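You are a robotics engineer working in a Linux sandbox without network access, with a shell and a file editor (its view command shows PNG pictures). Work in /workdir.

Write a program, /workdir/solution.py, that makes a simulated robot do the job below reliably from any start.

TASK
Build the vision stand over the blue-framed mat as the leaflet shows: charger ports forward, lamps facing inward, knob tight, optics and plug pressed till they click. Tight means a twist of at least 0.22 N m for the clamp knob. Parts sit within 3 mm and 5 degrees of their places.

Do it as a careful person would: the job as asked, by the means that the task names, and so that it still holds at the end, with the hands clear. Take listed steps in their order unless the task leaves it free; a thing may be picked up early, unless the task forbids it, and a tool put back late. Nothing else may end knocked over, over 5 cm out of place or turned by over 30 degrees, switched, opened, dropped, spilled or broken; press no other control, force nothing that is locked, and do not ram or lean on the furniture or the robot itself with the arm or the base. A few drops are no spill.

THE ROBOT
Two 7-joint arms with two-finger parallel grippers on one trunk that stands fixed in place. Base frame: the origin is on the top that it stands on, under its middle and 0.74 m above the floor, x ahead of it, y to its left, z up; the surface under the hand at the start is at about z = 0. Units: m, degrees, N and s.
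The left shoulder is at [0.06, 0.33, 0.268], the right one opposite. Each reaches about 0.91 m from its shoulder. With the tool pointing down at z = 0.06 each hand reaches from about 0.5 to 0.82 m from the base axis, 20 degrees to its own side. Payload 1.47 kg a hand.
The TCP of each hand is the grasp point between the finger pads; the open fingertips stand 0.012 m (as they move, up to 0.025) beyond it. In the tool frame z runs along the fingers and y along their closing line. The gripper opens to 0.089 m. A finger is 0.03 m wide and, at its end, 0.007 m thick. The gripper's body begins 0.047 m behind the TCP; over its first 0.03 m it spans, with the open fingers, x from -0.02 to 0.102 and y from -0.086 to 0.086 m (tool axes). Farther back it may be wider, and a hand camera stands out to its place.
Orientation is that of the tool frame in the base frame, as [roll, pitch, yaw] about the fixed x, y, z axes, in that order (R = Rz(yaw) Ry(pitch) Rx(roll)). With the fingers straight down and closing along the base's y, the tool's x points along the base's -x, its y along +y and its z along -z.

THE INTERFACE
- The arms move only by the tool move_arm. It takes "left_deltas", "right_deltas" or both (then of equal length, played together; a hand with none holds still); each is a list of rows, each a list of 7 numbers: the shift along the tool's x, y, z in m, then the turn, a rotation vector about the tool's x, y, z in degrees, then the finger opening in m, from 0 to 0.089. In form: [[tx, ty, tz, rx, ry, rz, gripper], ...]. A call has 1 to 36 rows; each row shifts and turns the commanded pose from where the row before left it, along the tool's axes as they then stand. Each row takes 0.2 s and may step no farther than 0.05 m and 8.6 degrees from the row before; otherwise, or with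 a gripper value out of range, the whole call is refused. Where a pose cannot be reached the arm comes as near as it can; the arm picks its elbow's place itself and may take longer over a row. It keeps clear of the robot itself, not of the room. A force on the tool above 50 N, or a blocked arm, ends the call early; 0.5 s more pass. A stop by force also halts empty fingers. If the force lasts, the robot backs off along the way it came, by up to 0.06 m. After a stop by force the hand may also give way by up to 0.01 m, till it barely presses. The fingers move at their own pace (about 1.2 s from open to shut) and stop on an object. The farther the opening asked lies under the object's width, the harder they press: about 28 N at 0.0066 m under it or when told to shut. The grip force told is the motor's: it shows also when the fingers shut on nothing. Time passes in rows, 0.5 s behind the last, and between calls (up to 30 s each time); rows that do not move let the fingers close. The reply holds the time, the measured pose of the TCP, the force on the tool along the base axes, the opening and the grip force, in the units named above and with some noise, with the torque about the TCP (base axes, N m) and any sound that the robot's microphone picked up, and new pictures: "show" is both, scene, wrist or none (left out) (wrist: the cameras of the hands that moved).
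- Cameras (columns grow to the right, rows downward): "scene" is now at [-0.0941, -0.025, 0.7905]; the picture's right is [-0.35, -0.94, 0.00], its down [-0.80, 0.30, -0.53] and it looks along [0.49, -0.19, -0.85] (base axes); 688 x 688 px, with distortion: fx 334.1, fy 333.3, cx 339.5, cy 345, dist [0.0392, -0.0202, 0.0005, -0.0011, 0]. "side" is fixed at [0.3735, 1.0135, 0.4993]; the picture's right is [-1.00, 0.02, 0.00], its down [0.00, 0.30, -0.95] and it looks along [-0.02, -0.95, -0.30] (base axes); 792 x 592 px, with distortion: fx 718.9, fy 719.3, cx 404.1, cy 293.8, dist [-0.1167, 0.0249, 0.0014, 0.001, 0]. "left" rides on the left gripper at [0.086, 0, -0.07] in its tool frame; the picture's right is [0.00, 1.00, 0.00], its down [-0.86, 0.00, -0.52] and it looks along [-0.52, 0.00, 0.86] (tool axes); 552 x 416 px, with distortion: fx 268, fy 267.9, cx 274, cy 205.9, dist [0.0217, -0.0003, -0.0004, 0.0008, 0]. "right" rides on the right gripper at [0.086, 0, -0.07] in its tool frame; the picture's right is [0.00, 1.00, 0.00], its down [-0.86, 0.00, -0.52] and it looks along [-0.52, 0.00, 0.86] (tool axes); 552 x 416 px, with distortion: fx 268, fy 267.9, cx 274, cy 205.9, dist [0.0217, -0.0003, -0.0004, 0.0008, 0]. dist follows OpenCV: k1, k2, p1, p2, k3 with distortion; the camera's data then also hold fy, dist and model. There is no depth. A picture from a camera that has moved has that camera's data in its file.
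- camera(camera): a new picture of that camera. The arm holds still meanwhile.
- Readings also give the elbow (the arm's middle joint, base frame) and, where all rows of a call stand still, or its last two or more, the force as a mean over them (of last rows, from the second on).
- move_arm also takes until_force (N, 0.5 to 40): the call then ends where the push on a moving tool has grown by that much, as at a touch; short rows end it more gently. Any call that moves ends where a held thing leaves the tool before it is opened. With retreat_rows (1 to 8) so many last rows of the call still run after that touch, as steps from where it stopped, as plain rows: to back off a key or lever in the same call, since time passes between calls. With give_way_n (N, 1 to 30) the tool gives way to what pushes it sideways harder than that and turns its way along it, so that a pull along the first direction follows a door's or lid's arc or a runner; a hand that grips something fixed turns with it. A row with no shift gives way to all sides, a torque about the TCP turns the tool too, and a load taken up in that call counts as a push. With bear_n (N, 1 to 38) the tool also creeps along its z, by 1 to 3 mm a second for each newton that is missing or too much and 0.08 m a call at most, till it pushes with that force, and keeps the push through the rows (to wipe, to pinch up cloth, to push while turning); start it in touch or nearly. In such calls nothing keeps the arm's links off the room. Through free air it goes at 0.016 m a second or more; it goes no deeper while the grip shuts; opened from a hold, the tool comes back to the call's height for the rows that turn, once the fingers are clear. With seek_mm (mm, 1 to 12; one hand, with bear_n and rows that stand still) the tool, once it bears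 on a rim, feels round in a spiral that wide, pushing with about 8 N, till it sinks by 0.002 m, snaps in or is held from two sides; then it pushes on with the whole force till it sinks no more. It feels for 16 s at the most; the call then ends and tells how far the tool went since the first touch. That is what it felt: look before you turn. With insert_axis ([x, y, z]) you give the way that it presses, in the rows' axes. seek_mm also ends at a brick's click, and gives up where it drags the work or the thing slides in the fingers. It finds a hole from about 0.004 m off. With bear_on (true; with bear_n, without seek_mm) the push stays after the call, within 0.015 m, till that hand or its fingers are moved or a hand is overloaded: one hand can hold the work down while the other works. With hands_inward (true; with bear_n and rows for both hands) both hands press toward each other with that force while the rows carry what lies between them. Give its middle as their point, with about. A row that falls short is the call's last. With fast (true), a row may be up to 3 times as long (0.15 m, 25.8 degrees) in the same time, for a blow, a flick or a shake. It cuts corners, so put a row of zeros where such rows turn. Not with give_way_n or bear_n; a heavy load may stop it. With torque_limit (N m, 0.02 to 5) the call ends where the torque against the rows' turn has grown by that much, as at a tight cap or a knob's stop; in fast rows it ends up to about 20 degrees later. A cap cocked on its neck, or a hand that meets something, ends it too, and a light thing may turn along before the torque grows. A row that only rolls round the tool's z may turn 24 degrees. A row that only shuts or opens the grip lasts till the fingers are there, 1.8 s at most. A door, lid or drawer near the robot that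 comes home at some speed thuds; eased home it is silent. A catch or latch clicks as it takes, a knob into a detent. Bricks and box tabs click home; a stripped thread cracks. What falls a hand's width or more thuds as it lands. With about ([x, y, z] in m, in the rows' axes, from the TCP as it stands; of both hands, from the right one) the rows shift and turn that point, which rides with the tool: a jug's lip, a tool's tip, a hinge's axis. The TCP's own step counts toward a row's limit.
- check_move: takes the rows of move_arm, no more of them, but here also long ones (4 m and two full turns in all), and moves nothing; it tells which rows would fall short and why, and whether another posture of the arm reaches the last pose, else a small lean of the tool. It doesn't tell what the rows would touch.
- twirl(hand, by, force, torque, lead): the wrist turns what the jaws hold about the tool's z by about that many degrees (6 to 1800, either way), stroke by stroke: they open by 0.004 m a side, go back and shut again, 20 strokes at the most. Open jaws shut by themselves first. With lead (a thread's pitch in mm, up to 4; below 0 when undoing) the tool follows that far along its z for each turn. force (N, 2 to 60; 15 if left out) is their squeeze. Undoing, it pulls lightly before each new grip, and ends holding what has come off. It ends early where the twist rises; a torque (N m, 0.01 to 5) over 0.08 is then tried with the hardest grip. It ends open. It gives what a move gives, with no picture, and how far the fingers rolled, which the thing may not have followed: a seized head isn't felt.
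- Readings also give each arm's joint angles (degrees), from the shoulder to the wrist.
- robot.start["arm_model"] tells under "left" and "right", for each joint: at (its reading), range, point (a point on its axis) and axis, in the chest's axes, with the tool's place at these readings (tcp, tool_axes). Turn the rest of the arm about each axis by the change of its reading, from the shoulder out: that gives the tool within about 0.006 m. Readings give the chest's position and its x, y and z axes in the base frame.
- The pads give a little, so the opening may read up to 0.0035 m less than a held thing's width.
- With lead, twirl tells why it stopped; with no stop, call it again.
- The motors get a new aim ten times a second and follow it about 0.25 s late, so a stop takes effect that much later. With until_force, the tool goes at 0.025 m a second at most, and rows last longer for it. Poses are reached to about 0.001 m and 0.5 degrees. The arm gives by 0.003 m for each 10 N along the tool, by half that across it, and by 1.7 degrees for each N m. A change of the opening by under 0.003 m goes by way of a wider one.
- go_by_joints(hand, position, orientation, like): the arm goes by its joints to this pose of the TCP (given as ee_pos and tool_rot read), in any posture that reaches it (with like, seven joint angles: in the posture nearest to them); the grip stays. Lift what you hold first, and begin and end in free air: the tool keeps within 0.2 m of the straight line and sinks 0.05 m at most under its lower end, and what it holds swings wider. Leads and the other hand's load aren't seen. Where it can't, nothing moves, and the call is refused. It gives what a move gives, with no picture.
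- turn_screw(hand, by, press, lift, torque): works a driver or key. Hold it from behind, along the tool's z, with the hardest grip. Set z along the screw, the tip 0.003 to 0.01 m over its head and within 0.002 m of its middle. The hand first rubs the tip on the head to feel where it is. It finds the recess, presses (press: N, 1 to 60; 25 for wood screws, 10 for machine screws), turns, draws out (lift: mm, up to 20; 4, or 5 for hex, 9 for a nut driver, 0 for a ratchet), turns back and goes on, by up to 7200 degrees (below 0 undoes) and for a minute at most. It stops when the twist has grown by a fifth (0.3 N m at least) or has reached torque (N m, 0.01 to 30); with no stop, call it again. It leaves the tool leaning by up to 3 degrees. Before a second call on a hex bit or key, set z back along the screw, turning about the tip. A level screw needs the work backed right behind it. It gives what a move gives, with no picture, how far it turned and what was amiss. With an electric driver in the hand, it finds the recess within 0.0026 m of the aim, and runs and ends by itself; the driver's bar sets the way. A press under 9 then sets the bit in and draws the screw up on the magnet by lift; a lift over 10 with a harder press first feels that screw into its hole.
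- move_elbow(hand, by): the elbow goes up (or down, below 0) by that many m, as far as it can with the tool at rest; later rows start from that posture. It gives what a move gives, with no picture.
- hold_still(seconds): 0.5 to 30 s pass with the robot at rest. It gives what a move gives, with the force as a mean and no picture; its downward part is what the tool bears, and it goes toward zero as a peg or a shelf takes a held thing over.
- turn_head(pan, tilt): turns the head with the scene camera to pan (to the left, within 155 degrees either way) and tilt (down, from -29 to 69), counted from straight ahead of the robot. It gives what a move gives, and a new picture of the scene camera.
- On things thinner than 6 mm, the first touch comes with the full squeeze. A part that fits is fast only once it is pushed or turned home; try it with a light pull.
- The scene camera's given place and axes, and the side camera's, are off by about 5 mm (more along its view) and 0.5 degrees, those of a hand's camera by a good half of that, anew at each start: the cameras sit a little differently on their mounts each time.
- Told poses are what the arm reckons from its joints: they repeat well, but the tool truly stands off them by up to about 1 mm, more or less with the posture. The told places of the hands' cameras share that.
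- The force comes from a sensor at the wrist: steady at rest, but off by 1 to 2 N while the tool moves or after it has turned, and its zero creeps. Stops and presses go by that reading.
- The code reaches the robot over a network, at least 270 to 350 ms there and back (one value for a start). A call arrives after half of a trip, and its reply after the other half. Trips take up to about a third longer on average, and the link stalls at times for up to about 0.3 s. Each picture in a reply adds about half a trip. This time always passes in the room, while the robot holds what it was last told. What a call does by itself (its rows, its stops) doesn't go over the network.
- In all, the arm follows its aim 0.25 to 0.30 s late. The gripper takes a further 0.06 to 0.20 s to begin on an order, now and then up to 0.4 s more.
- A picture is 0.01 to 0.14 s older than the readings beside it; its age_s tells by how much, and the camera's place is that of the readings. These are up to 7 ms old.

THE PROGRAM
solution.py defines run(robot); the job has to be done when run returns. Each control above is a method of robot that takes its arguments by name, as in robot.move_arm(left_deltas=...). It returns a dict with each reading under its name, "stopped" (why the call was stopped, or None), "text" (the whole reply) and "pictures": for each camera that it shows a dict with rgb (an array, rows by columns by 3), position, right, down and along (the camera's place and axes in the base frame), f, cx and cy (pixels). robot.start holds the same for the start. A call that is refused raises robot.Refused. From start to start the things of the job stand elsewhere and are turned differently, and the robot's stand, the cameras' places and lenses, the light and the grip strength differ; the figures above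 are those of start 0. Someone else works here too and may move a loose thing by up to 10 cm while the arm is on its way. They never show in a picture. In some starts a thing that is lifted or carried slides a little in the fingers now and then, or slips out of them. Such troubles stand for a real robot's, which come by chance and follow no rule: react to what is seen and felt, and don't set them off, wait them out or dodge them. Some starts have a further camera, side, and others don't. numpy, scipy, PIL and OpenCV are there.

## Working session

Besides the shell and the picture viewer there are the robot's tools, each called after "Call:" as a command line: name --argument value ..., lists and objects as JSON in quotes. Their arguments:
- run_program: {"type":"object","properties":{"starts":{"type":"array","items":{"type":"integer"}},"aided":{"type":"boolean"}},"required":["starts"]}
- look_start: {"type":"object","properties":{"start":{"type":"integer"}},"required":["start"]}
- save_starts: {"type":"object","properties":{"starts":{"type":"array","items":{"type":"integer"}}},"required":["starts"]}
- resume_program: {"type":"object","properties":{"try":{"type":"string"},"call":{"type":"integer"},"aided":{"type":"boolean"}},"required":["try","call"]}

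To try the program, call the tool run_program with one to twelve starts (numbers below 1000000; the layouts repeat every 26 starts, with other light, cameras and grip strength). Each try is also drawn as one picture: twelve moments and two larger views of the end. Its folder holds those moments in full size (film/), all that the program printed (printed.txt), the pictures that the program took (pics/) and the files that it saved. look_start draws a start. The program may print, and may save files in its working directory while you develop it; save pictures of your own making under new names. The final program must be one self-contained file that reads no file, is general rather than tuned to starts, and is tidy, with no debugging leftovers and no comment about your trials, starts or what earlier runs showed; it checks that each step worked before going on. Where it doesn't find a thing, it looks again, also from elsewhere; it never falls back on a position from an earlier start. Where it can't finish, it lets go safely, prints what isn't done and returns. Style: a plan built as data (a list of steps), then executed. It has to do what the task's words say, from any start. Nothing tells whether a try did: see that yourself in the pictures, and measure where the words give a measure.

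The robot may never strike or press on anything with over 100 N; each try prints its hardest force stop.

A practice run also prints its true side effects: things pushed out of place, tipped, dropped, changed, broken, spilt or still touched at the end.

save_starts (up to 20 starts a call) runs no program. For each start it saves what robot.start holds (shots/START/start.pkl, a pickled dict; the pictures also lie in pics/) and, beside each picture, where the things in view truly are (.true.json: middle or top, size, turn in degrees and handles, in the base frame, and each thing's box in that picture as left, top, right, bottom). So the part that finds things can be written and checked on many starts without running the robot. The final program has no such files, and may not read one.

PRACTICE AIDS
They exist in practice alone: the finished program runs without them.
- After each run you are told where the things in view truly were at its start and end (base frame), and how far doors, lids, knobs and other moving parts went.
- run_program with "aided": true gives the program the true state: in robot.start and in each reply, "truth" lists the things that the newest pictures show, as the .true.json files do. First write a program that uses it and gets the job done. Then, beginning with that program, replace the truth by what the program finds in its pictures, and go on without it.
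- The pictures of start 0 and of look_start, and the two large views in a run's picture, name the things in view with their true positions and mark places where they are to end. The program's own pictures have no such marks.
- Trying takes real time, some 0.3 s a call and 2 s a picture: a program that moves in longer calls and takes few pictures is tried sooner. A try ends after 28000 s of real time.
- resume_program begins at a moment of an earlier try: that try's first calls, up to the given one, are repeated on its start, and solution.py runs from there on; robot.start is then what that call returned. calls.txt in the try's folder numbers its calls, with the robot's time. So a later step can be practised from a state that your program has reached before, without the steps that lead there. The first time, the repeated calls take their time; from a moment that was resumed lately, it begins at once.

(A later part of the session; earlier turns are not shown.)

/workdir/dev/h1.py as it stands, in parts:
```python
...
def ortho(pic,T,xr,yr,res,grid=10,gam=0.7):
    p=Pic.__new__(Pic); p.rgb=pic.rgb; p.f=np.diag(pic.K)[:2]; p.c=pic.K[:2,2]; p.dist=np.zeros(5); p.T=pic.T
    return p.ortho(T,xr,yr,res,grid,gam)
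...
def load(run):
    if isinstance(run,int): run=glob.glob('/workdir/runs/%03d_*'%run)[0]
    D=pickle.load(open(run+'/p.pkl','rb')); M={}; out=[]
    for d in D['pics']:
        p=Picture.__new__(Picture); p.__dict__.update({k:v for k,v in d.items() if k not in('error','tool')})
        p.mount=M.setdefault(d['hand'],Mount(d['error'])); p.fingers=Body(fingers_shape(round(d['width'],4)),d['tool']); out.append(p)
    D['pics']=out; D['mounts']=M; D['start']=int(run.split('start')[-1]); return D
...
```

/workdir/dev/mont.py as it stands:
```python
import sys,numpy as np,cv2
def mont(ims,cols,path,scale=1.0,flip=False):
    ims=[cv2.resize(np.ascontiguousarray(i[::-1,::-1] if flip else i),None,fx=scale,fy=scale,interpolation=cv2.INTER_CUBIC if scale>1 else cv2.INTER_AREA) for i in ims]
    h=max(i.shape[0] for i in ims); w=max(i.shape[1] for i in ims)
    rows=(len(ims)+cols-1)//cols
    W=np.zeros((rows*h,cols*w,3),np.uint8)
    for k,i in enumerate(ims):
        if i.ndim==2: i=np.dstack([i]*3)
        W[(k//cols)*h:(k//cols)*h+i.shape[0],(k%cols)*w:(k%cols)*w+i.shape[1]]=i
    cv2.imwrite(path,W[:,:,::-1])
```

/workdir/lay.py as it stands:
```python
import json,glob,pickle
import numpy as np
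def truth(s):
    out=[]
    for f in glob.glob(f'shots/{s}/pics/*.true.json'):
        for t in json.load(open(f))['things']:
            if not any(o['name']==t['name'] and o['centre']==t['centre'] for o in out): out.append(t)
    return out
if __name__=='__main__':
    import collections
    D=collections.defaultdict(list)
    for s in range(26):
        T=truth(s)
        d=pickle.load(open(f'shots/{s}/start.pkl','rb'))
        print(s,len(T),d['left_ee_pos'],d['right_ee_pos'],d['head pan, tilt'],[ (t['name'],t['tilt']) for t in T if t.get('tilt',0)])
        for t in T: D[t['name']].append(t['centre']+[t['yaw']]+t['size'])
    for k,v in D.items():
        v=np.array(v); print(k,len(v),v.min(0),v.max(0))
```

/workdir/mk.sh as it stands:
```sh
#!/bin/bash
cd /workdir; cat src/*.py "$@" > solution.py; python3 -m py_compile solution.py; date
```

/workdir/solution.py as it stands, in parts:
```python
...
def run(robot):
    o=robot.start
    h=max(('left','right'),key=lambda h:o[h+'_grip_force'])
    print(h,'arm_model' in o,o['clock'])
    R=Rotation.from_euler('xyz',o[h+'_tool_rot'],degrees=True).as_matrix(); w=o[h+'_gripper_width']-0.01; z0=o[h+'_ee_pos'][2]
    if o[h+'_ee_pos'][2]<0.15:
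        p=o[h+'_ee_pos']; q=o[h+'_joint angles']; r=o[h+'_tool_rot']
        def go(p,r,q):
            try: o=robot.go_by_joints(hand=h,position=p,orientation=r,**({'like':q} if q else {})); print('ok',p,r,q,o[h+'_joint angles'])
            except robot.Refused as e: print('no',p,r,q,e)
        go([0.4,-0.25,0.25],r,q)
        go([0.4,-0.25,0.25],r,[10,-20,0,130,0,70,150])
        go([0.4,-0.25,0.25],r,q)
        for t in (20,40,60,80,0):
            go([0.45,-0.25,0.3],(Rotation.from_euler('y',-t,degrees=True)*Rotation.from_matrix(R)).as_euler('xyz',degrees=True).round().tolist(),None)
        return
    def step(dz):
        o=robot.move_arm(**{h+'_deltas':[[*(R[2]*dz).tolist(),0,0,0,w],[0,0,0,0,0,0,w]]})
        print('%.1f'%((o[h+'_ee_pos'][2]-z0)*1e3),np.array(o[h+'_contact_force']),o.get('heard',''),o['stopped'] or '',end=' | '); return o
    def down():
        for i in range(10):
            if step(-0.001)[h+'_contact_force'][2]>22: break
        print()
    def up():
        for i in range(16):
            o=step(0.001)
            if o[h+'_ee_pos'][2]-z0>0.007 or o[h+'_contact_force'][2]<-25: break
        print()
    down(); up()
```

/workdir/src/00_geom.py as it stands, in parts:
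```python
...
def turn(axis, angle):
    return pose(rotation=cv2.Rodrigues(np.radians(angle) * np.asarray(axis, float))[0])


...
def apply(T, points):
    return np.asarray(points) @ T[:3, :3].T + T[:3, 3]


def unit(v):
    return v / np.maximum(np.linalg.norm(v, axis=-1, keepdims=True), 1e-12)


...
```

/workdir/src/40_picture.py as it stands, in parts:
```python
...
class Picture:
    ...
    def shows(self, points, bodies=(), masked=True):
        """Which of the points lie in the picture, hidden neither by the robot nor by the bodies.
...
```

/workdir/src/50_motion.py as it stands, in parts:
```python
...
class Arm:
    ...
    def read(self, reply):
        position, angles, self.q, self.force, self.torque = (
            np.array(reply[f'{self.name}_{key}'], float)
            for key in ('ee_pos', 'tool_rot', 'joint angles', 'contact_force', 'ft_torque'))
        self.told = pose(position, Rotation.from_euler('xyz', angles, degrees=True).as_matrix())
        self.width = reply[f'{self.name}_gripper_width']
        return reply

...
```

```bash
cd /workdir && cat > dev/t_leaf.py <<'E'
exec(open('dev/h1.py').read())
best=[]
for r in ['runs/014_start3','runs/014_start11','runs/011_start3','runs/011_start8','runs/011_start10']:
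    D=load(r); T=D['plate']@FURNITURE[1][1]@turn(EZ,-90)
    for p in D['pics']: best.append((p,T))
ims=[]
for cx in (-150,-50,50,150):
    c=np.array([cx,-45,0])*1e-3; pts=c+np.array([[a,b,0] for a in(-.05,0,.05) for b in(-.08,0,.05)])
    def q(o):
        p,T=o; w=apply(T,c); return p.shows(apply(T,pts)).mean()**3*(unit(p.eye-w)@T[:3,2])**.5/((w-p.eye)@p.T[:3,2]).clip(0.02)
    p,T=max(best,key=lambda o:np.nan_to_num(q(o))); ims.append(ortho(p,T,(cx-55,cx+55),(-140,10),0.3,0))
mont(ims,4,'pics/a.png')
E
python3 dev/t_leaf.py 2>&1 | tail -3
```

```text
(no output)
```

View /workdir/pics/a.png

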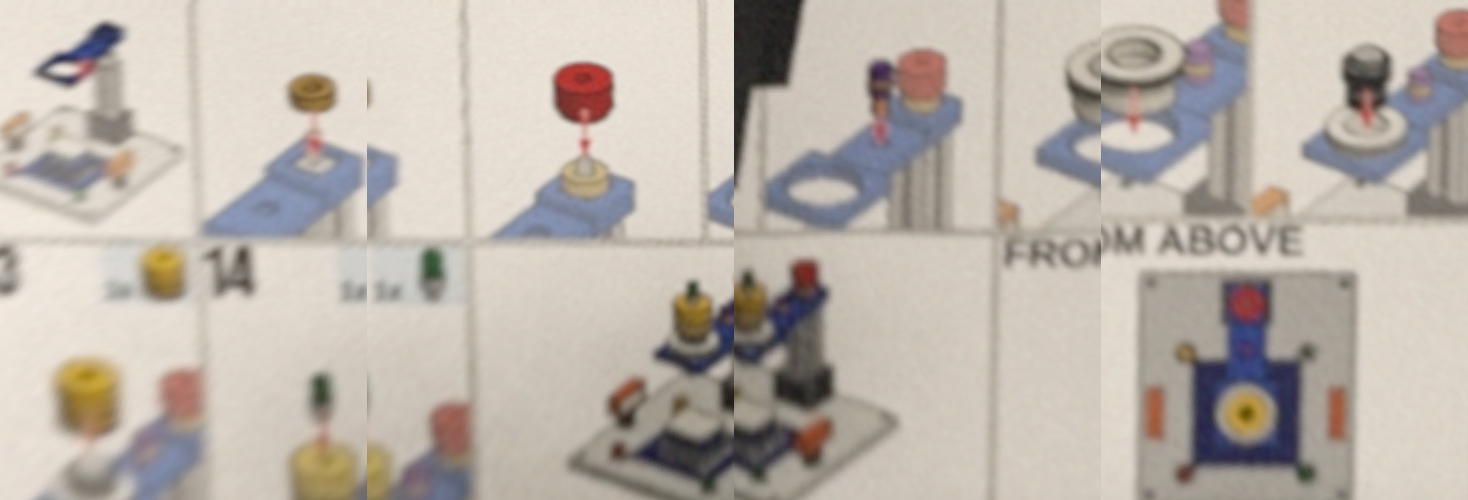

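```bash
cd /workdir && python3 - <<'E'
s=open('solution.py').read()
s=s.replace("""        for i in range(10):
            if step(-0.001)[h+'_contact_force'][2]>22: break""","""        for i in range(16):
            if step(-0.002)[h+'_contact_force'][2]>39: break""").replace("o=step(0.001)","o=step(0.002)").replace("    down(); up()","""    up(); down(); up()
    for i in range(4): step(-0.002)
    o=robot.move_arm(**{h+'_deltas':[[0,0,0,0,0,0,w]]*6},bear_n=25); print('\\nbear',o.get('heard'),o[h+'_contact_force']); up()""")
open('solution.py','w').write(s)
E
```

```text
(no output)
```

Call:
resume_program --try "014_start3" --call 379

```text
start 3: the program ran to its end; ended at 1249 s after 54 calls; force stops 0; side effects: vision lens is still touched; picture: runs/018_start3/film.png
truly, at the start (base frame, m): corner peg middle [0.203, -0.02, 0.015], turned 42.0 degrees; corner peg middle [0.255, 0.075, 0.015], turned -43.0 degrees; corner peg middle [0.139, 0.11, 0.015], turned -18.0 degrees; corner peg middle [0.513, 0.002, 0.015], turned 42.0 degrees; side lamp middle [0.48, 0.189, 0.032], turned -17.0 degrees; side lamp middle [0.206, 0.185, 0.032], turned 131.0 degrees; part nest middle [0.141, -0.171, 0.008], turned -40.0 degrees; demo charger middle [0.275, -0.293, 0.015], turned 53.0 degrees; column middle [0.504, -0.322, 0.085], turned 111.0 degrees; camera arm middle [0.444, -0.23, 0.01], turned -90.0 degrees; clamp collar middle [0.376, 0.204, 0.005], turned 33.0 degrees; clamp knob middle [0.492, 0.088, 0.011], turned -93.0 degrees; ring light middle [0.024, -0.226, 0.014], turned 158.0 degrees; lens middle [0.581, -0.313, 0.021], turned 35.0 degrees; camera middle [0.128, -0.049, 0.019], turned 12.0 degrees; radio plug middle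 [0.227, -0.147, 0.018], turned 63.0 degrees
truly, at the end (base frame, m): corner peg middle [0.273, 0.007, 0.019], turned 178.0 degrees; corner peg middle [0.273, -0.117, 0.019], turned -125.0 degrees; corner peg middle [0.397, 0.007, 0.019], turned 34.0 degrees; corner peg middle [0.397, -0.117, 0.019], turned 176.0 degrees; side lamp middle [0.335, -0.148, 0.036], turned 90.0 degrees; side lamp middle [0.335, 0.038, 0.036], turned -89.0 degrees; part nest middle [0.335, -0.055, 0.024], turned -90.0 degrees; demo charger middle [0.334, -0.055, 0.039], turned -90.0 degrees; column middle [0.447, -0.055, 0.101], turned -180.0 degrees; camera arm middle [0.384, -0.055, 0.155], turned -90.0 degrees; clamp collar middle [0.447, -0.056, 0.17], turned 30.0 degrees; clamp knob middle [0.447, -0.056, 0.186], turned -75.0 degrees; ring light middle [0.334, -0.055, 0.155], turned 113.0 degrees; lens middle [0.334, -0.056, 0.18], turned -56.0 degrees; camera middle [0.128, -0.049, 0.019], turned 12.0 degrees; radio plug middle [0.227, -0.147, 0.018], turned 63.0 degrees
right True 1179.3
1.0 [-0.1  0.6 -1.2]   | 2.8 [-0.4  0.7 -0.7]   | 4.9 [-0.4  0.3 -0.7]   | 7.1 [-0.3  0.6 -1. ]   | 
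5.5 [ 0.2  0.5 -0.4]   | 3.6 [-0.1  0.6 -0.7]   | 1.3 [-0.5  0.3 -0.5]   | -0.1 [-0.3  0.3  1.6]   | -1.0 [-0.7  2.   2.9] snap  | -1.0 [-4.5  0.2  6.8]   | -1.1 [-5.5  0.  10.4]   | -1.4 [-5.9 -0.8 13.7] pop  | -1.4 [-8.  -1.8 17.6]   | -1.6 [-9.4 -1.7 21. ]   | -1.9 [-10.9  -3.4  24.9]   | -2.9 [-10.5  -3.7  25.9]   | -3.8 [-9.2 -3.3 26.9]   | -4.0 [-11.2  -4.3  30.2] snap  | -4.1 [-12.8  -5.4  34. ]   | -4.2 [-16.4  -7.   39. ]   | 
-4.1 [-14.9  -5.9  35. ]   | -4.1 [-11.2  -4.7  30.4]   | -4.0 [-9.5 -3.  26.5]   | -3.9 [-8.1 -3.3 23.1]   | -3.9 [-7.2 -2.9 21. ]   | -3.7 [-5.4 -1.6 17.3]   | -3.7 [-4.  -0.1 13.4]   | -3.7 [-2.6  1.3  9.5]   | -3.5 [-1.4  1.6  6.1]   | -3.2 [0.6 2.5 2.4]   | -3.2 [ 2.3  3.4 -0.8]   | -1.2 [ 0.8  2.  -1.6] pop  | 1.2 [ 0.4  0.5 -1. ]   | 2.9 [ 0.5  0.5 -0.9]   | 5.4 [ 0.5  0.9 -0.9]   | 7.4 [ 0.1  0.7 -0.8]   | 
6.2 [ 0.3  0.5 -0.9]   | 3.8 [ 0.1  0.6 -0.7]   | 1.8 [ 0.1  2.  -0.1]   | -0.5 [ 0.6  1.9 -0.1]   | 
bear snap [-11.4, -4.2, 25.4]
-3.7 [-7.8 -2.8 20.6]   | -3.6 [-7.8 -1.6 18.1]   | -3.7 [-4.4 -0.6 13.5]   | -3.6 [-2.3  1.   9.4]   | -3.4 [-0.7  0.9  5.7]   | -3.2 [-0.5  1.7  4. ]   | -3.1 [1.4 2.2 0.4]   | -1.4 [ 0.5  0.8 -0.5] pop  | 1.2 [ 0.1  0.  -0.8]   | 3.0 [ 0.2  0.3 -0.9]   | 4.5 [-0.3  0.4 -1.1]   | 6.6 [-0.5  0.4 -0.9]   | 9.0 [ 0.2  0.7 -1. ]   |
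```

```bash
cd /workdir && ls && ls src dev && wc -l src/*.py && cat mk.sh lg.sh && cat src/00_geom.py src/10_kin.py src/20_shape.py src/30_robot.py
```

```text
__pycache__
dev
lay.py
lg.sh
mk.sh
pics
runs
shots
solution.py
src
start0
dev:
base0.py
e1.py
e10.py
e11.py
e2.py
e3.py
e4.py
e5.py
e6.py
e7.py
e8.py
e9.py
h0.py
h1.py
kin0.py
mont.py
pic0.py
spy.py
t_c2.py
t_c3.py
t_c4.py
t_cal.py
t_cl.py
t_col.py
t_cu.py
t_find.py
t_fing.py
t_gr.py
t_leaf.py
t_m.py
t_meas.py
t_or.py
t_pl.py
t_plate.py
t_ref.py
t_sph.py
x0.py

src:
00_geom.py
10_kin.py
20_shape.py
30_robot.py
35_parts.py
36_kit.py
40_picture.py
45_search.py
46_find.py
50_motion.py
60_bench.py
70_grasp.py
80_job.py
   77 src/00_geom.py
  100 src/10_kin.py
  201 src/20_shape.py
   71 src/30_robot.py
   29 src/35_parts.py
   97 src/36_kit.py
  245 src/40_picture.py
  165 src/45_search.py
  152 src/46_find.py
  257 src/50_motion.py
  130 src/60_bench.py
  188 src/70_grasp.py
  100 src/80_job.py
 1812 total
#!/bin/bash
cd /workdir; cat src/*.py "$@" > solution.py; python3 -m py_compile solution.py; date
#!/bin/bash
# lg.sh run from-pattern [to-pattern]
sed -n "/$2/,/${3:-^STEP}/p" runs/$1/log.txt | sed "s/np.float64//g; s/  */ /g; s/'insert_axis': \[[^]]*\]//; s/move_arm //; s/stops so far: [^N]*N//; s/; the commanded pose.*//; s/go_by_joints/J/; s/\(\.[0-9]\)[0-9]*\([] ].* F \)/\1\2/" | grep -v "^ pic" | cut -c1-${W:-330}
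import itertools
from dataclasses import dataclass, field, replace
from functools import cache, cached_property

import cv2
import numpy as np
from scipy import ndimage
from scipy.spatial import cKDTree
from scipy.spatial.transform import Rotation

MM = 1e-3
EX, EY, EZ = np.eye(3)


# ---------------------------------------------------------------- geometry
# A pose is a 4 x 4 matrix. Lengths are in metres and angles in degrees.

def pose(position=(0, 0, 0), rotation=None):
    T = np.eye(4)
    T[:3, 3] = position
    if rotation is not None:
        T[:3, :3] = rotation
    return T


def shift(x=0.0, y=0.0, z=0.0):
    return pose((x, y, z))


def turn(axis, angle):
    return pose(rotation=cv2.Rodrigues(np.radians(angle) * np.asarray(axis, float))[0])


def inverse(T):
    return pose(-T[:3, :3].T @ T[:3, 3], T[:3, :3].T)


def apply(T, points):
    return np.asarray(points) @ T[:3, :3].T + T[:3, 3]


def unit(v):
    return v / np.maximum(np.linalg.norm(v, axis=-1, keepdims=True), 1e-12)


def nudge(step):
    """The pose for a small step: a shift, then a rotation vector in radians."""
    return pose(step[:3], cv2.Rodrigues(np.asarray(step[3:6], float))[0])


def step_of(T):
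    return np.r_[T[:3, 3], Rotation.from_matrix(T[:3, :3]).as_rotvec()]


def apart(A, B):
    """Distance and angle between two poses."""
    step = step_of(inverse(A) @ B)
    return np.linalg.norm(step[:3]), np.degrees(np.linalg.norm(step[3:]))


def angle_between(a, b):
    return np.degrees(np.arccos(np.clip(unit(a) @ unit(b), -1, 1)))


def heading(v):
    return np.degrees(np.arctan2(v[1], v[0]))


def wrap(angle):
    return (angle + 180) % 360 - 180


def lattice(low, high, cell):
    """Points at z = 0 on a square grid between two corners."""
    return np.mgrid[low[0]:high[0]:cell, low[1]:high[1]:cell, 0:1].reshape(3, -1).T


# ---------------------------------------------------------------- kinematics

def spin(axis, radians):
    """Rotation matrices about the y or z axis for an array of angles."""
    c, s = np.cos(radians), np.sin(radians)
    i, j = {'y': (2, 0), 'z': (0, 1)}[axis]
    R = np.zeros(np.shape(radians) + (3, 3))
    R[..., 3 - i - j, 3 - i - j] = 1
    R[..., i, i], R[..., j, j], R[..., j, i], R[..., i, j] = c, c, s, -s
    return R


def transposed(R):
    return np.swapaxes(R, -1, -2)


class Chain:
    """One arm's joints, which turn about z, y, z, y, z, y, z when it stands straight up."""

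    def __init__(self, model, chest):
        T, points, axes = np.eye(4), [], []
        for point, axis, at in zip(np.array(model['point']), np.array(model['axis']), model['at']):
            points.append(apply(T, point))
            axes.append(T[:3, :3] @ axis)
            T = T @ pose(point) @ turn(unit(axis), -at) @ pose(-point)
        self.shoulder = points[0] + chest
        self.upper = (points[3] - points[0]) * [1, 0, 1]
        self.fore = (points[5] - points[3]) * [1, 0, 1]
        self.hand = (apply(T, model['tcp']) - points[5]) * [1, 0, 1]
        self.tool = np.round(T[:3, :3] @ np.array(model['tool_axes']).T)
        self.sign = np.sign(np.sum(axes, axis=1))
        self.low, self.high = np.array(model['range']).T

    def frames(self, q):
        """Origins (n, 7, 3) and axes (n, 7, 3, 3) of the links; the last is the tool."""
        q = np.radians(np.atleast_2d(q) * self.sign)
        R, axes = np.eye(3), []
        for i, name in enumerate('zyzyzyz'):
            R = R @ spin(name, q[:, i])
            axes.append(R)
        axes[6] = R @ self.tool
        shoulder = np.broadcast_to(self.shoulder, (len(q), 3))
        elbow = shoulder + axes[2] @ self.upper
        wrist = elbow + axes[3] @ self.fore
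        tcp = wrist + axes[5] @ self.hand
        return np.stack([shoulder] * 3 + [elbow, wrist, wrist, tcp], 1), np.stack(axes, 1)

    def forward(self, q):
        origins, axes = self.frames(q)
        return pose(origins[0, 6], axes[0, 6])

    def postures(self, T, step=5.0, margin=1.0):
        """All joint angles (n, 7) that put the tool at T, sampled along the last joint."""
        q7 = np.radians(np.arange(-175 + step / 2, 175, step))
        R6 = T[:3, :3] @ self.tool.T @ spin('z', -q7)
        reach = T[:3, 3] - R6 @ self.hand - self.shoulder
        a, b = np.linalg.norm(self.upper), np.linalg.norm(self.fore)
        bend = (np.sum(reach ** 2, 1) - a * a - b * b) / (2 * a * b)
        q4 = (np.arccos(np.clip(bend, -1, 1)) + np.arctan2(*self.upper[::2])
              - np.arctan2(*self.fore[::2]))
        at4 = spin('y', -q4) @ self.upper + self.fore
        at6 = np.einsum('nji,nj->ni', R6, reach)
        sine = -at6[:, 1] / np.where(abs(at4[:, 0]) < 1e-9, 1e-9, at4[:, 0])
        ok = np.flatnonzero((abs(bend) < 0.995) & (abs(sine) < 1))
        q5 = np.r_[np.arcsin(sine[ok]), np.pi - np.arcsin(sine[ok])]
        q4, q7, R6, at4, at6 = (v[np.r_[ok, ok]] for v in (q4, q7, R6, at4, at6))
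        q6 = np.arctan2(at4[:, 0] * np.cos(q5), at4[:, 2]) - np.arctan2(at6[:, 0], at6[:, 2])
        R3 = R6 @ spin('y', -q6) @ spin('z', -q5) @ spin('y', -q4)
        q1 = np.arctan2(R3[:, 1, 2], R3[:, 0, 2])
        q2 = np.arccos(np.clip(R3[:, 2, 2], -1, 1))
        q3 = np.arctan2(R3[:, 2, 1], -R3[:, 2, 0])
        q = np.r_[np.c_[q1, q2, q3, q4, q5, q6, q7],
                  np.c_[q1 + np.pi, -q2, q3 + np.pi, q4, q5, q6, q7]]
        q = wrap(np.degrees(q)) * self.sign
        q[:, 3] %= 360
        return q[np.all((q > self.low + margin) & (q < self.high - margin), 1)]

    def follow(self, q, T):
        """The joints after the tool has gone to T with the least joint motion, or None."""
        q = np.array(q, float)
        for _ in range(40):
            origins, axes = self.frames(q)
            origins, axes = origins[0], axes[0]
            error = np.r_[T[:3, 3] - origins[6], 0.3 * cv2.Rodrigues(T[:3, :3] @ axes[6].T)[0][:, 0]]
            size = np.linalg.norm(error)
            if size < 2e-4:
                return q
            about = axes[np.arange(7), :, [2, 1, 2, 1, 2, 1, 2]] * self.sign[:, None]
            J = np.c_[np.cross(about, origins[6] - origins), 0.3 * about].T
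            error *= min(1, 0.03 / size)
            for _ in range(2):
                change = np.degrees(J.T @ np.linalg.solve(J @ J.T + 1e-5 * np.eye(6), error))
                blocked = (q + change < self.low + 0.5) | (q + change > self.high - 0.5)
                if not blocked.any():
                    break
                J[:, blocked] = 0
            q = np.clip(q + change, self.low + 0.5, self.high - 0.5)
        return None


# ---------------------------------------------------------------- shapes

class Prism:
    """An upright prism on a rounded rectangle, given in mm. One without a colour is a hole."""

    def __init__(self, size, bottom, top, colour=None, at=(0, 0), corner=0.0):
        self.half = np.array(size) * MM / 2
        self.bottom, self.top = bottom * MM, top * MM
        self.colour = colour
        self.at = np.array(at) * MM
        self.corner = corner * MM

    def distance(self, x, y, z):
        """Signed distance from the surface, below zero inside."""
        dx = abs(x - self.at[0]) - (self.half[0] - self.corner)
        dy = abs(y - self.at[1]) - (self.half[1] - self.corner)
        side = self.join(dx, dy) - self.corner
        return self.join(side, np.maximum(self.bottom - z, z - self.top))

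    @staticmethod
    def join(a, b):
        return np.sqrt(np.maximum(a, 0) ** 2 + np.maximum(b, 0) ** 2) + np.minimum(np.maximum(a, b), 0)

    def corners(self):
        """For each corner, counterclockwise: the middle of its rounding and the normals beside it."""
        normals = [EX, EY, -EX, -EY, EX]
        return [(np.r_[self.at + (a + b)[:2] * (self.half - self.corner), 0], a, b)
                for a, b in itertools.pairwise(normals)]

    def outline(self, spacing):
        """Points round the section at z = 0, and their normals."""
        points, normals, corners = [], [], self.corners()
        for (middle, a, b), (following, _, _) in zip(corners, corners[1:] + corners[:1]):
            arc = spaced(0, np.pi / 2, self.corner * np.pi / 2, spacing)[:, None]
            line = spaced(0, 1, np.linalg.norm(following - middle), spacing)[:, None]
            normals += [a * np.cos(arc) + b * np.sin(arc), b + 0 * line]
            points += [middle + 0 * arc, middle + (following - middle) * line]
        normals = np.vstack(normals)
        return np.vstack(points) + self.corner * normals, normals

    def heights(self, spacing):
        return spaced(self.bottom, self.top, self.top - self.bottom, spacing)

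    def surface(self, spacing):
        """Points on all faces, and their normals."""
        ring, outward = self.outline(spacing)
        grid = np.array(list(itertools.product(*(spaced(-h, h, 2 * h, spacing) for h in self.half))))
        grid = grid + self.at
        cap = np.c_[grid, 0 * grid[:, 0]][self.distance(*grid.T, (self.bottom + self.top) / 2) < 0]
        faces = [(ring + z * EZ, outward) for z in self.heights(spacing)]
        faces += [(cap + self.top * EZ, EZ + 0 * cap), (cap + self.bottom * EZ, -EZ + 0 * cap)]
        return map(np.vstack, zip(*faces))

    def creases(self, spacing):
        """Points on the sharp edges, and the normals of the two faces that meet there."""
        ring, outward = self.outline(spacing)
        side = 1 if self.colour else -1
        edges = [(ring + z * EZ, side * outward, cap + 0 * ring)
                 for z, cap in ((self.top, EZ), (self.bottom, -EZ))]
        if not self.corner:
            up = self.heights(spacing)[:, None] * EZ
            edges += [(middle + up, side * a + 0 * up, side * b + 0 * up)
                      for middle, a, b in self.corners()]
        return map(np.vstack, zip(*edges))

    def flanks(self, eye, spacing):
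        """Points where lines of sight graze the rounded corners, and their normals."""
        found = [(np.zeros((0, 3)), np.zeros((0, 3)))]
        up = self.heights(spacing)[:, None] * EZ
        for middle, a, b in self.corners():
            way = (eye - middle)[:2]
            if np.hypot(*way) > self.corner:
                for side in (1, -1):
                    angle = np.arctan2(way[1], way[0]) + side * np.arccos(self.corner / np.hypot(*way))
                    normal = np.array([np.cos(angle), np.sin(angle), 0])
                    if normal @ a > 0 and normal @ b >= 0:
                        found.append((middle + self.corner * normal + up, normal + 0 * up))
        return map(np.vstack, zip(*found))


def rod(diameter, bottom, top, colour=None, at=(0, 0)):
    return Prism((diameter, diameter), bottom, top, colour, at, diameter / 2)


def spaced(first, last, length, spacing):
    """The middles of the equal pieces, no longer than spacing, that a stretch is cut into."""
    count = int(np.ceil(length / spacing - 1e-6))
    return first + (last - first) * (np.arange(count) + 0.5) / max(count, 1)


class Shape:
    """A body made by adding prisms and cutting holes, in the order given. Prints colour what lies in them."""

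    def __init__(self, *prisms, prints=(), spacing=2.0):
        self.prisms, self.prints = prisms, prints
        self.spacing = spacing * MM
        solid = [p for p in prisms if p.colour]
        self.low = np.min([np.r_[p.at - p.half, p.bottom] for p in solid], 0)
        self.high = np.max([np.r_[p.at + p.half, p.top] for p in solid], 0)
        self.middle = (self.low + self.high) / 2
        self.radius = np.linalg.norm(self.high - self.low) / 2

    def distance(self, points):
        x, y, z = np.ascontiguousarray(np.moveaxis(points, -1, 0))
        nearest = np.inf
        for prism in self.prisms:
            d = prism.distance(x, y, z)
            nearest = np.minimum(nearest, d) if prism.colour else np.maximum(nearest, -d)
        return nearest

    @cached_property
    def skin(self):
        """Points on the outside, their normals and their colours."""
        pieces = []
        for prism in self.prisms:
            points, normals = prism.surface(self.spacing)
            normals = normals if prism.colour else -normals
            bare = ((self.distance(points + 2e-5 * normals) > 0)
                    & (self.distance(points - 2e-5 * normals) < 0))
            pieces.append((points[bare], normals[bare], np.full(bare.sum(), prism.colour or 'any')))
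        points, normals, colours = map(np.concatenate, zip(*pieces))
        for prism in self.prints:
            colours = np.where(prism.distance(*points.T) < 0, prism.colour, colours)
        return points, normals, colours

    @cached_property
    def creases(self):
        """Points on the outside edges, the normals of both faces, and the colours."""
        pieces = []
        for prism in self.prisms:
            points, a, b = prism.creases(self.spacing)
            bare = ((self.distance(points + 2e-5 * (a + b)) > 0)
                    | (self.distance(points + 2e-5 * (a - b)) > 0))
            bare &= self.distance(points - 2e-5 * (a + b)) < 0
            pieces.append((points[bare], a[bare], b[bare], np.full(bare.sum(), prism.colour or 'any')))
        return tuple(map(np.concatenate, zip(*pieces)))

    @cached_property
    def cloud(self):
        """Points all over the outside, for clearance checks."""
        return np.r_[thinned(self.skin[0], 4 * MM), thinned(self.creases[0], 3 * MM)]

    def edges(self, eye):
        """The edges seen from a point: points, tangents, which of them bound a face, and the colours."""
        points, a, b, colours = self.creases
        sees_a, sees_b = (np.sum((eye - points) * n, 1) > 0 for n in (a, b))
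        seen = sees_a | sees_b
        pieces = [(points[seen], np.cross(a, b)[seen], (sees_a != sees_b)[seen], colours[seen])]
        for prism in self.prisms:
            if prism.colour and prism.corner and prism.top - prism.bottom > MM:
                points, _ = prism.flanks(eye, self.spacing)
                pieces.append((points, EZ + 0 * points, np.ones(len(points), bool), np.full(len(points), prism.colour)))
        pieces = list(map(np.concatenate, zip(*pieces)))
        seen = ~self.hides(pieces[0], eye)
        return [piece[seen] for piece in pieces]

    def hides(self, points, eye, margin=-0.1 * MM):
        """Which of the points this body, grown by the margin, hides from the eye."""
        way = eye - points + 1e-12
        ends = (np.array([self.low - margin, self.high + margin])[:, None] - points) / way
        first, last = np.maximum(ends.min(0).max(1), 0), np.minimum(ends.max(0).min(1), 1)
        hidden = last > first
        if hidden.any():
            along = first[hidden, None] + (last - first)[hidden, None] * np.linspace(0.1, 1, 20) ** 1.5
            samples = points[hidden, None] + along[..., None] * way[hidden, None]
            hidden[hidden] = self.distance(samples).min(1) < margin
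        return hidden


def thinned(points, cell):
    """One point for each cube of that size."""
    return points[np.unique(np.round(points / cell), axis=0, return_index=True)[1]]


@dataclass(eq=False)
class Body:
    """A shape at a pose."""
    shape: Shape
    T: np.ndarray

    @property
    def middle(self):
        return apply(self.T, self.shape.middle)

    @property
    def cloud(self):
        return apply(self.T, self.shape.cloud)

    def distance(self, points):
        return self.shape.distance(apply(inverse(self.T), points))

    def hides(self, points, eye, margin=-0.1 * MM):
        back = inverse(self.T)
        return self.shape.hides(apply(back, points), apply(back, eye), margin)

    def beside(self, bodies, reach):
        """Those of the other bodies that may come within that reach of this one."""
        return [body for body in bodies
                if body is not self and body.distance(self.middle[None])[0] < self.shape.radius + reach]


# ---------------------------------------------------------------- the robot's own shape

OPEN = 0.089
DOWN = pose(rotation=np.diag([-1.0, 1.0, -1.0]))
HAND_CAMERA = shift(0.086, 0, -0.0695) @ turn(EY, -31.16) @ turn(EZ, 90)
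PAD_WIDTH, PAD_LENGTH, PAD_THICKNESS = 30.5, 41, 7

# Capsules along the arm: link, both ends in that link's axes, radius; mm.
LIMBS = [
    (0, (0, 0, -230), (0, 0, 0), 50), (0, (0, 0, 0), (0, 65, 0), 46),
    (1, (0, 68, 0), (0, 68, 105), 44), (1, (0, 68, 105), (0, 0, 105), 44),
    (1, (0, 0, 105), (0, 0, 215), 44),
    (2, (0, 0, 215), (52, 0, 293), 43), (2, (52, 0, 293), (52, -62, 293), 42),
    (3, (0, -66, 0), (-78, -66, 60), 40), (3, (-78, -66, 60), (-78, 0, 60), 40),
    (3, (-78, 0, 60), (-78, 0, 185), 40),
    (4, (0, 0, -157), (0, -52, -85), 31), (4, (0, -52, -85), (0, -50, 0), 35),
    (5, (0, -30, 0), (0, 0, 0), 38), (5, (0, 0, 0), (-76, 0, 0), 38),
    (5, (-76, 0, -12), (-76, 0, 90), 40),
    (6, (2, -16, -125), (5, -24, -70), 34), (6, (2, 16, -125), (5, 24, -70), 34),
    (6, (-35, 0, -110), (-35, 0, -90), 21), (6, (55, 0, -108), (91, 0, -83), 20),
]
MAST_POLE = ((-15, 0, 90), (-160, 0, 740), 25)
HEAD = ((-160, 0, 740), (-130, 0, 800), 90)
MAST_FOOT = Shape(rod(104, 0, 40, 'any', (-16, 0)), Prism((80, 68), 40, 72, 'any', (-16, 0)),
                  Prism((190, 54), 72, 92, 'any', (-23, 0)), spacing=4)
ARM_FOOT = Shape(rod(128, 0, 12, 'any'), rod(100, 12, 170, 'any'),
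                 Prism((60, 56), 12, 50, 'any', (-70, 0)), spacing=4)


def beads(first, last, radius):
    """A capsule given in mm, as spheres (n, 4)."""
    count = 1 + int(np.ceil(np.linalg.norm(np.subtract(last, first)) / (0.8 * radius)))
    return np.linspace((*first, radius), (*last, radius), count) * MM


MAST_BEADS = np.r_[beads(*MAST_POLE), beads(*HEAD)]
LIMB_BEADS = np.vstack([beads(*limb[1:]) for limb in LIMBS])
LIMB_LINKS = np.concatenate([[limb[0]] * len(beads(*limb[1:])) for limb in LIMBS])


def tip_reach(width):
    """How far the fingertips stand beyond the TCP; they swing forward as they close."""
    link, inset = 55 * MM, 9 * MM
    ahead = np.sqrt(link ** 2 - (np.array([width, OPEN]) / 2 - inset) ** 2)
    return 12 * MM + ahead[0] - ahead[1]


def finger_prisms(width):
    """Both pads, then the fingers' backs and their links, in the tool's axes."""
    half, tip = width / MM / 2, tip_reach(width) / MM
    # Width, from and to how far behind the tip, from and to how far out of the pad's face.
    pieces = [(PAD_WIDTH, 0, PAD_LENGTH, 0, PAD_THICKNESS), (18, 10, 42, 6, 14), (26, 40, 54, 0, 20),
              (28, 50, 62, -10, 28), (14, 58, 70, 5, 36), (14, 66, 92, 10, 48 - half / 7)]
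    return [Prism((across, outer - inner), tip - back, tip - front, 'dark',
                  (0, side * (half + (inner + outer) / 2)))
            for across, front, back, inner, outer in pieces for side in (1, -1)]


@cache
def fingers_shape(width):
    return Shape(*finger_prisms(width))


@cache
def gripper_shape(width):
    return Shape(*finger_prisms(width),
                 Prism((54, 108), -85, -46, 'any', (6, 0), 12), Prism((74, 104), -155, -85, 'any', corner=20),
                 Prism((28, 32), -122, -79, 'any', (-37, 0)), Prism((38, 30), -102, -63, 'any', (91, 0)),
                 Prism((40, 14), -128, -88, 'any', (56, 0)), spacing=5)
```

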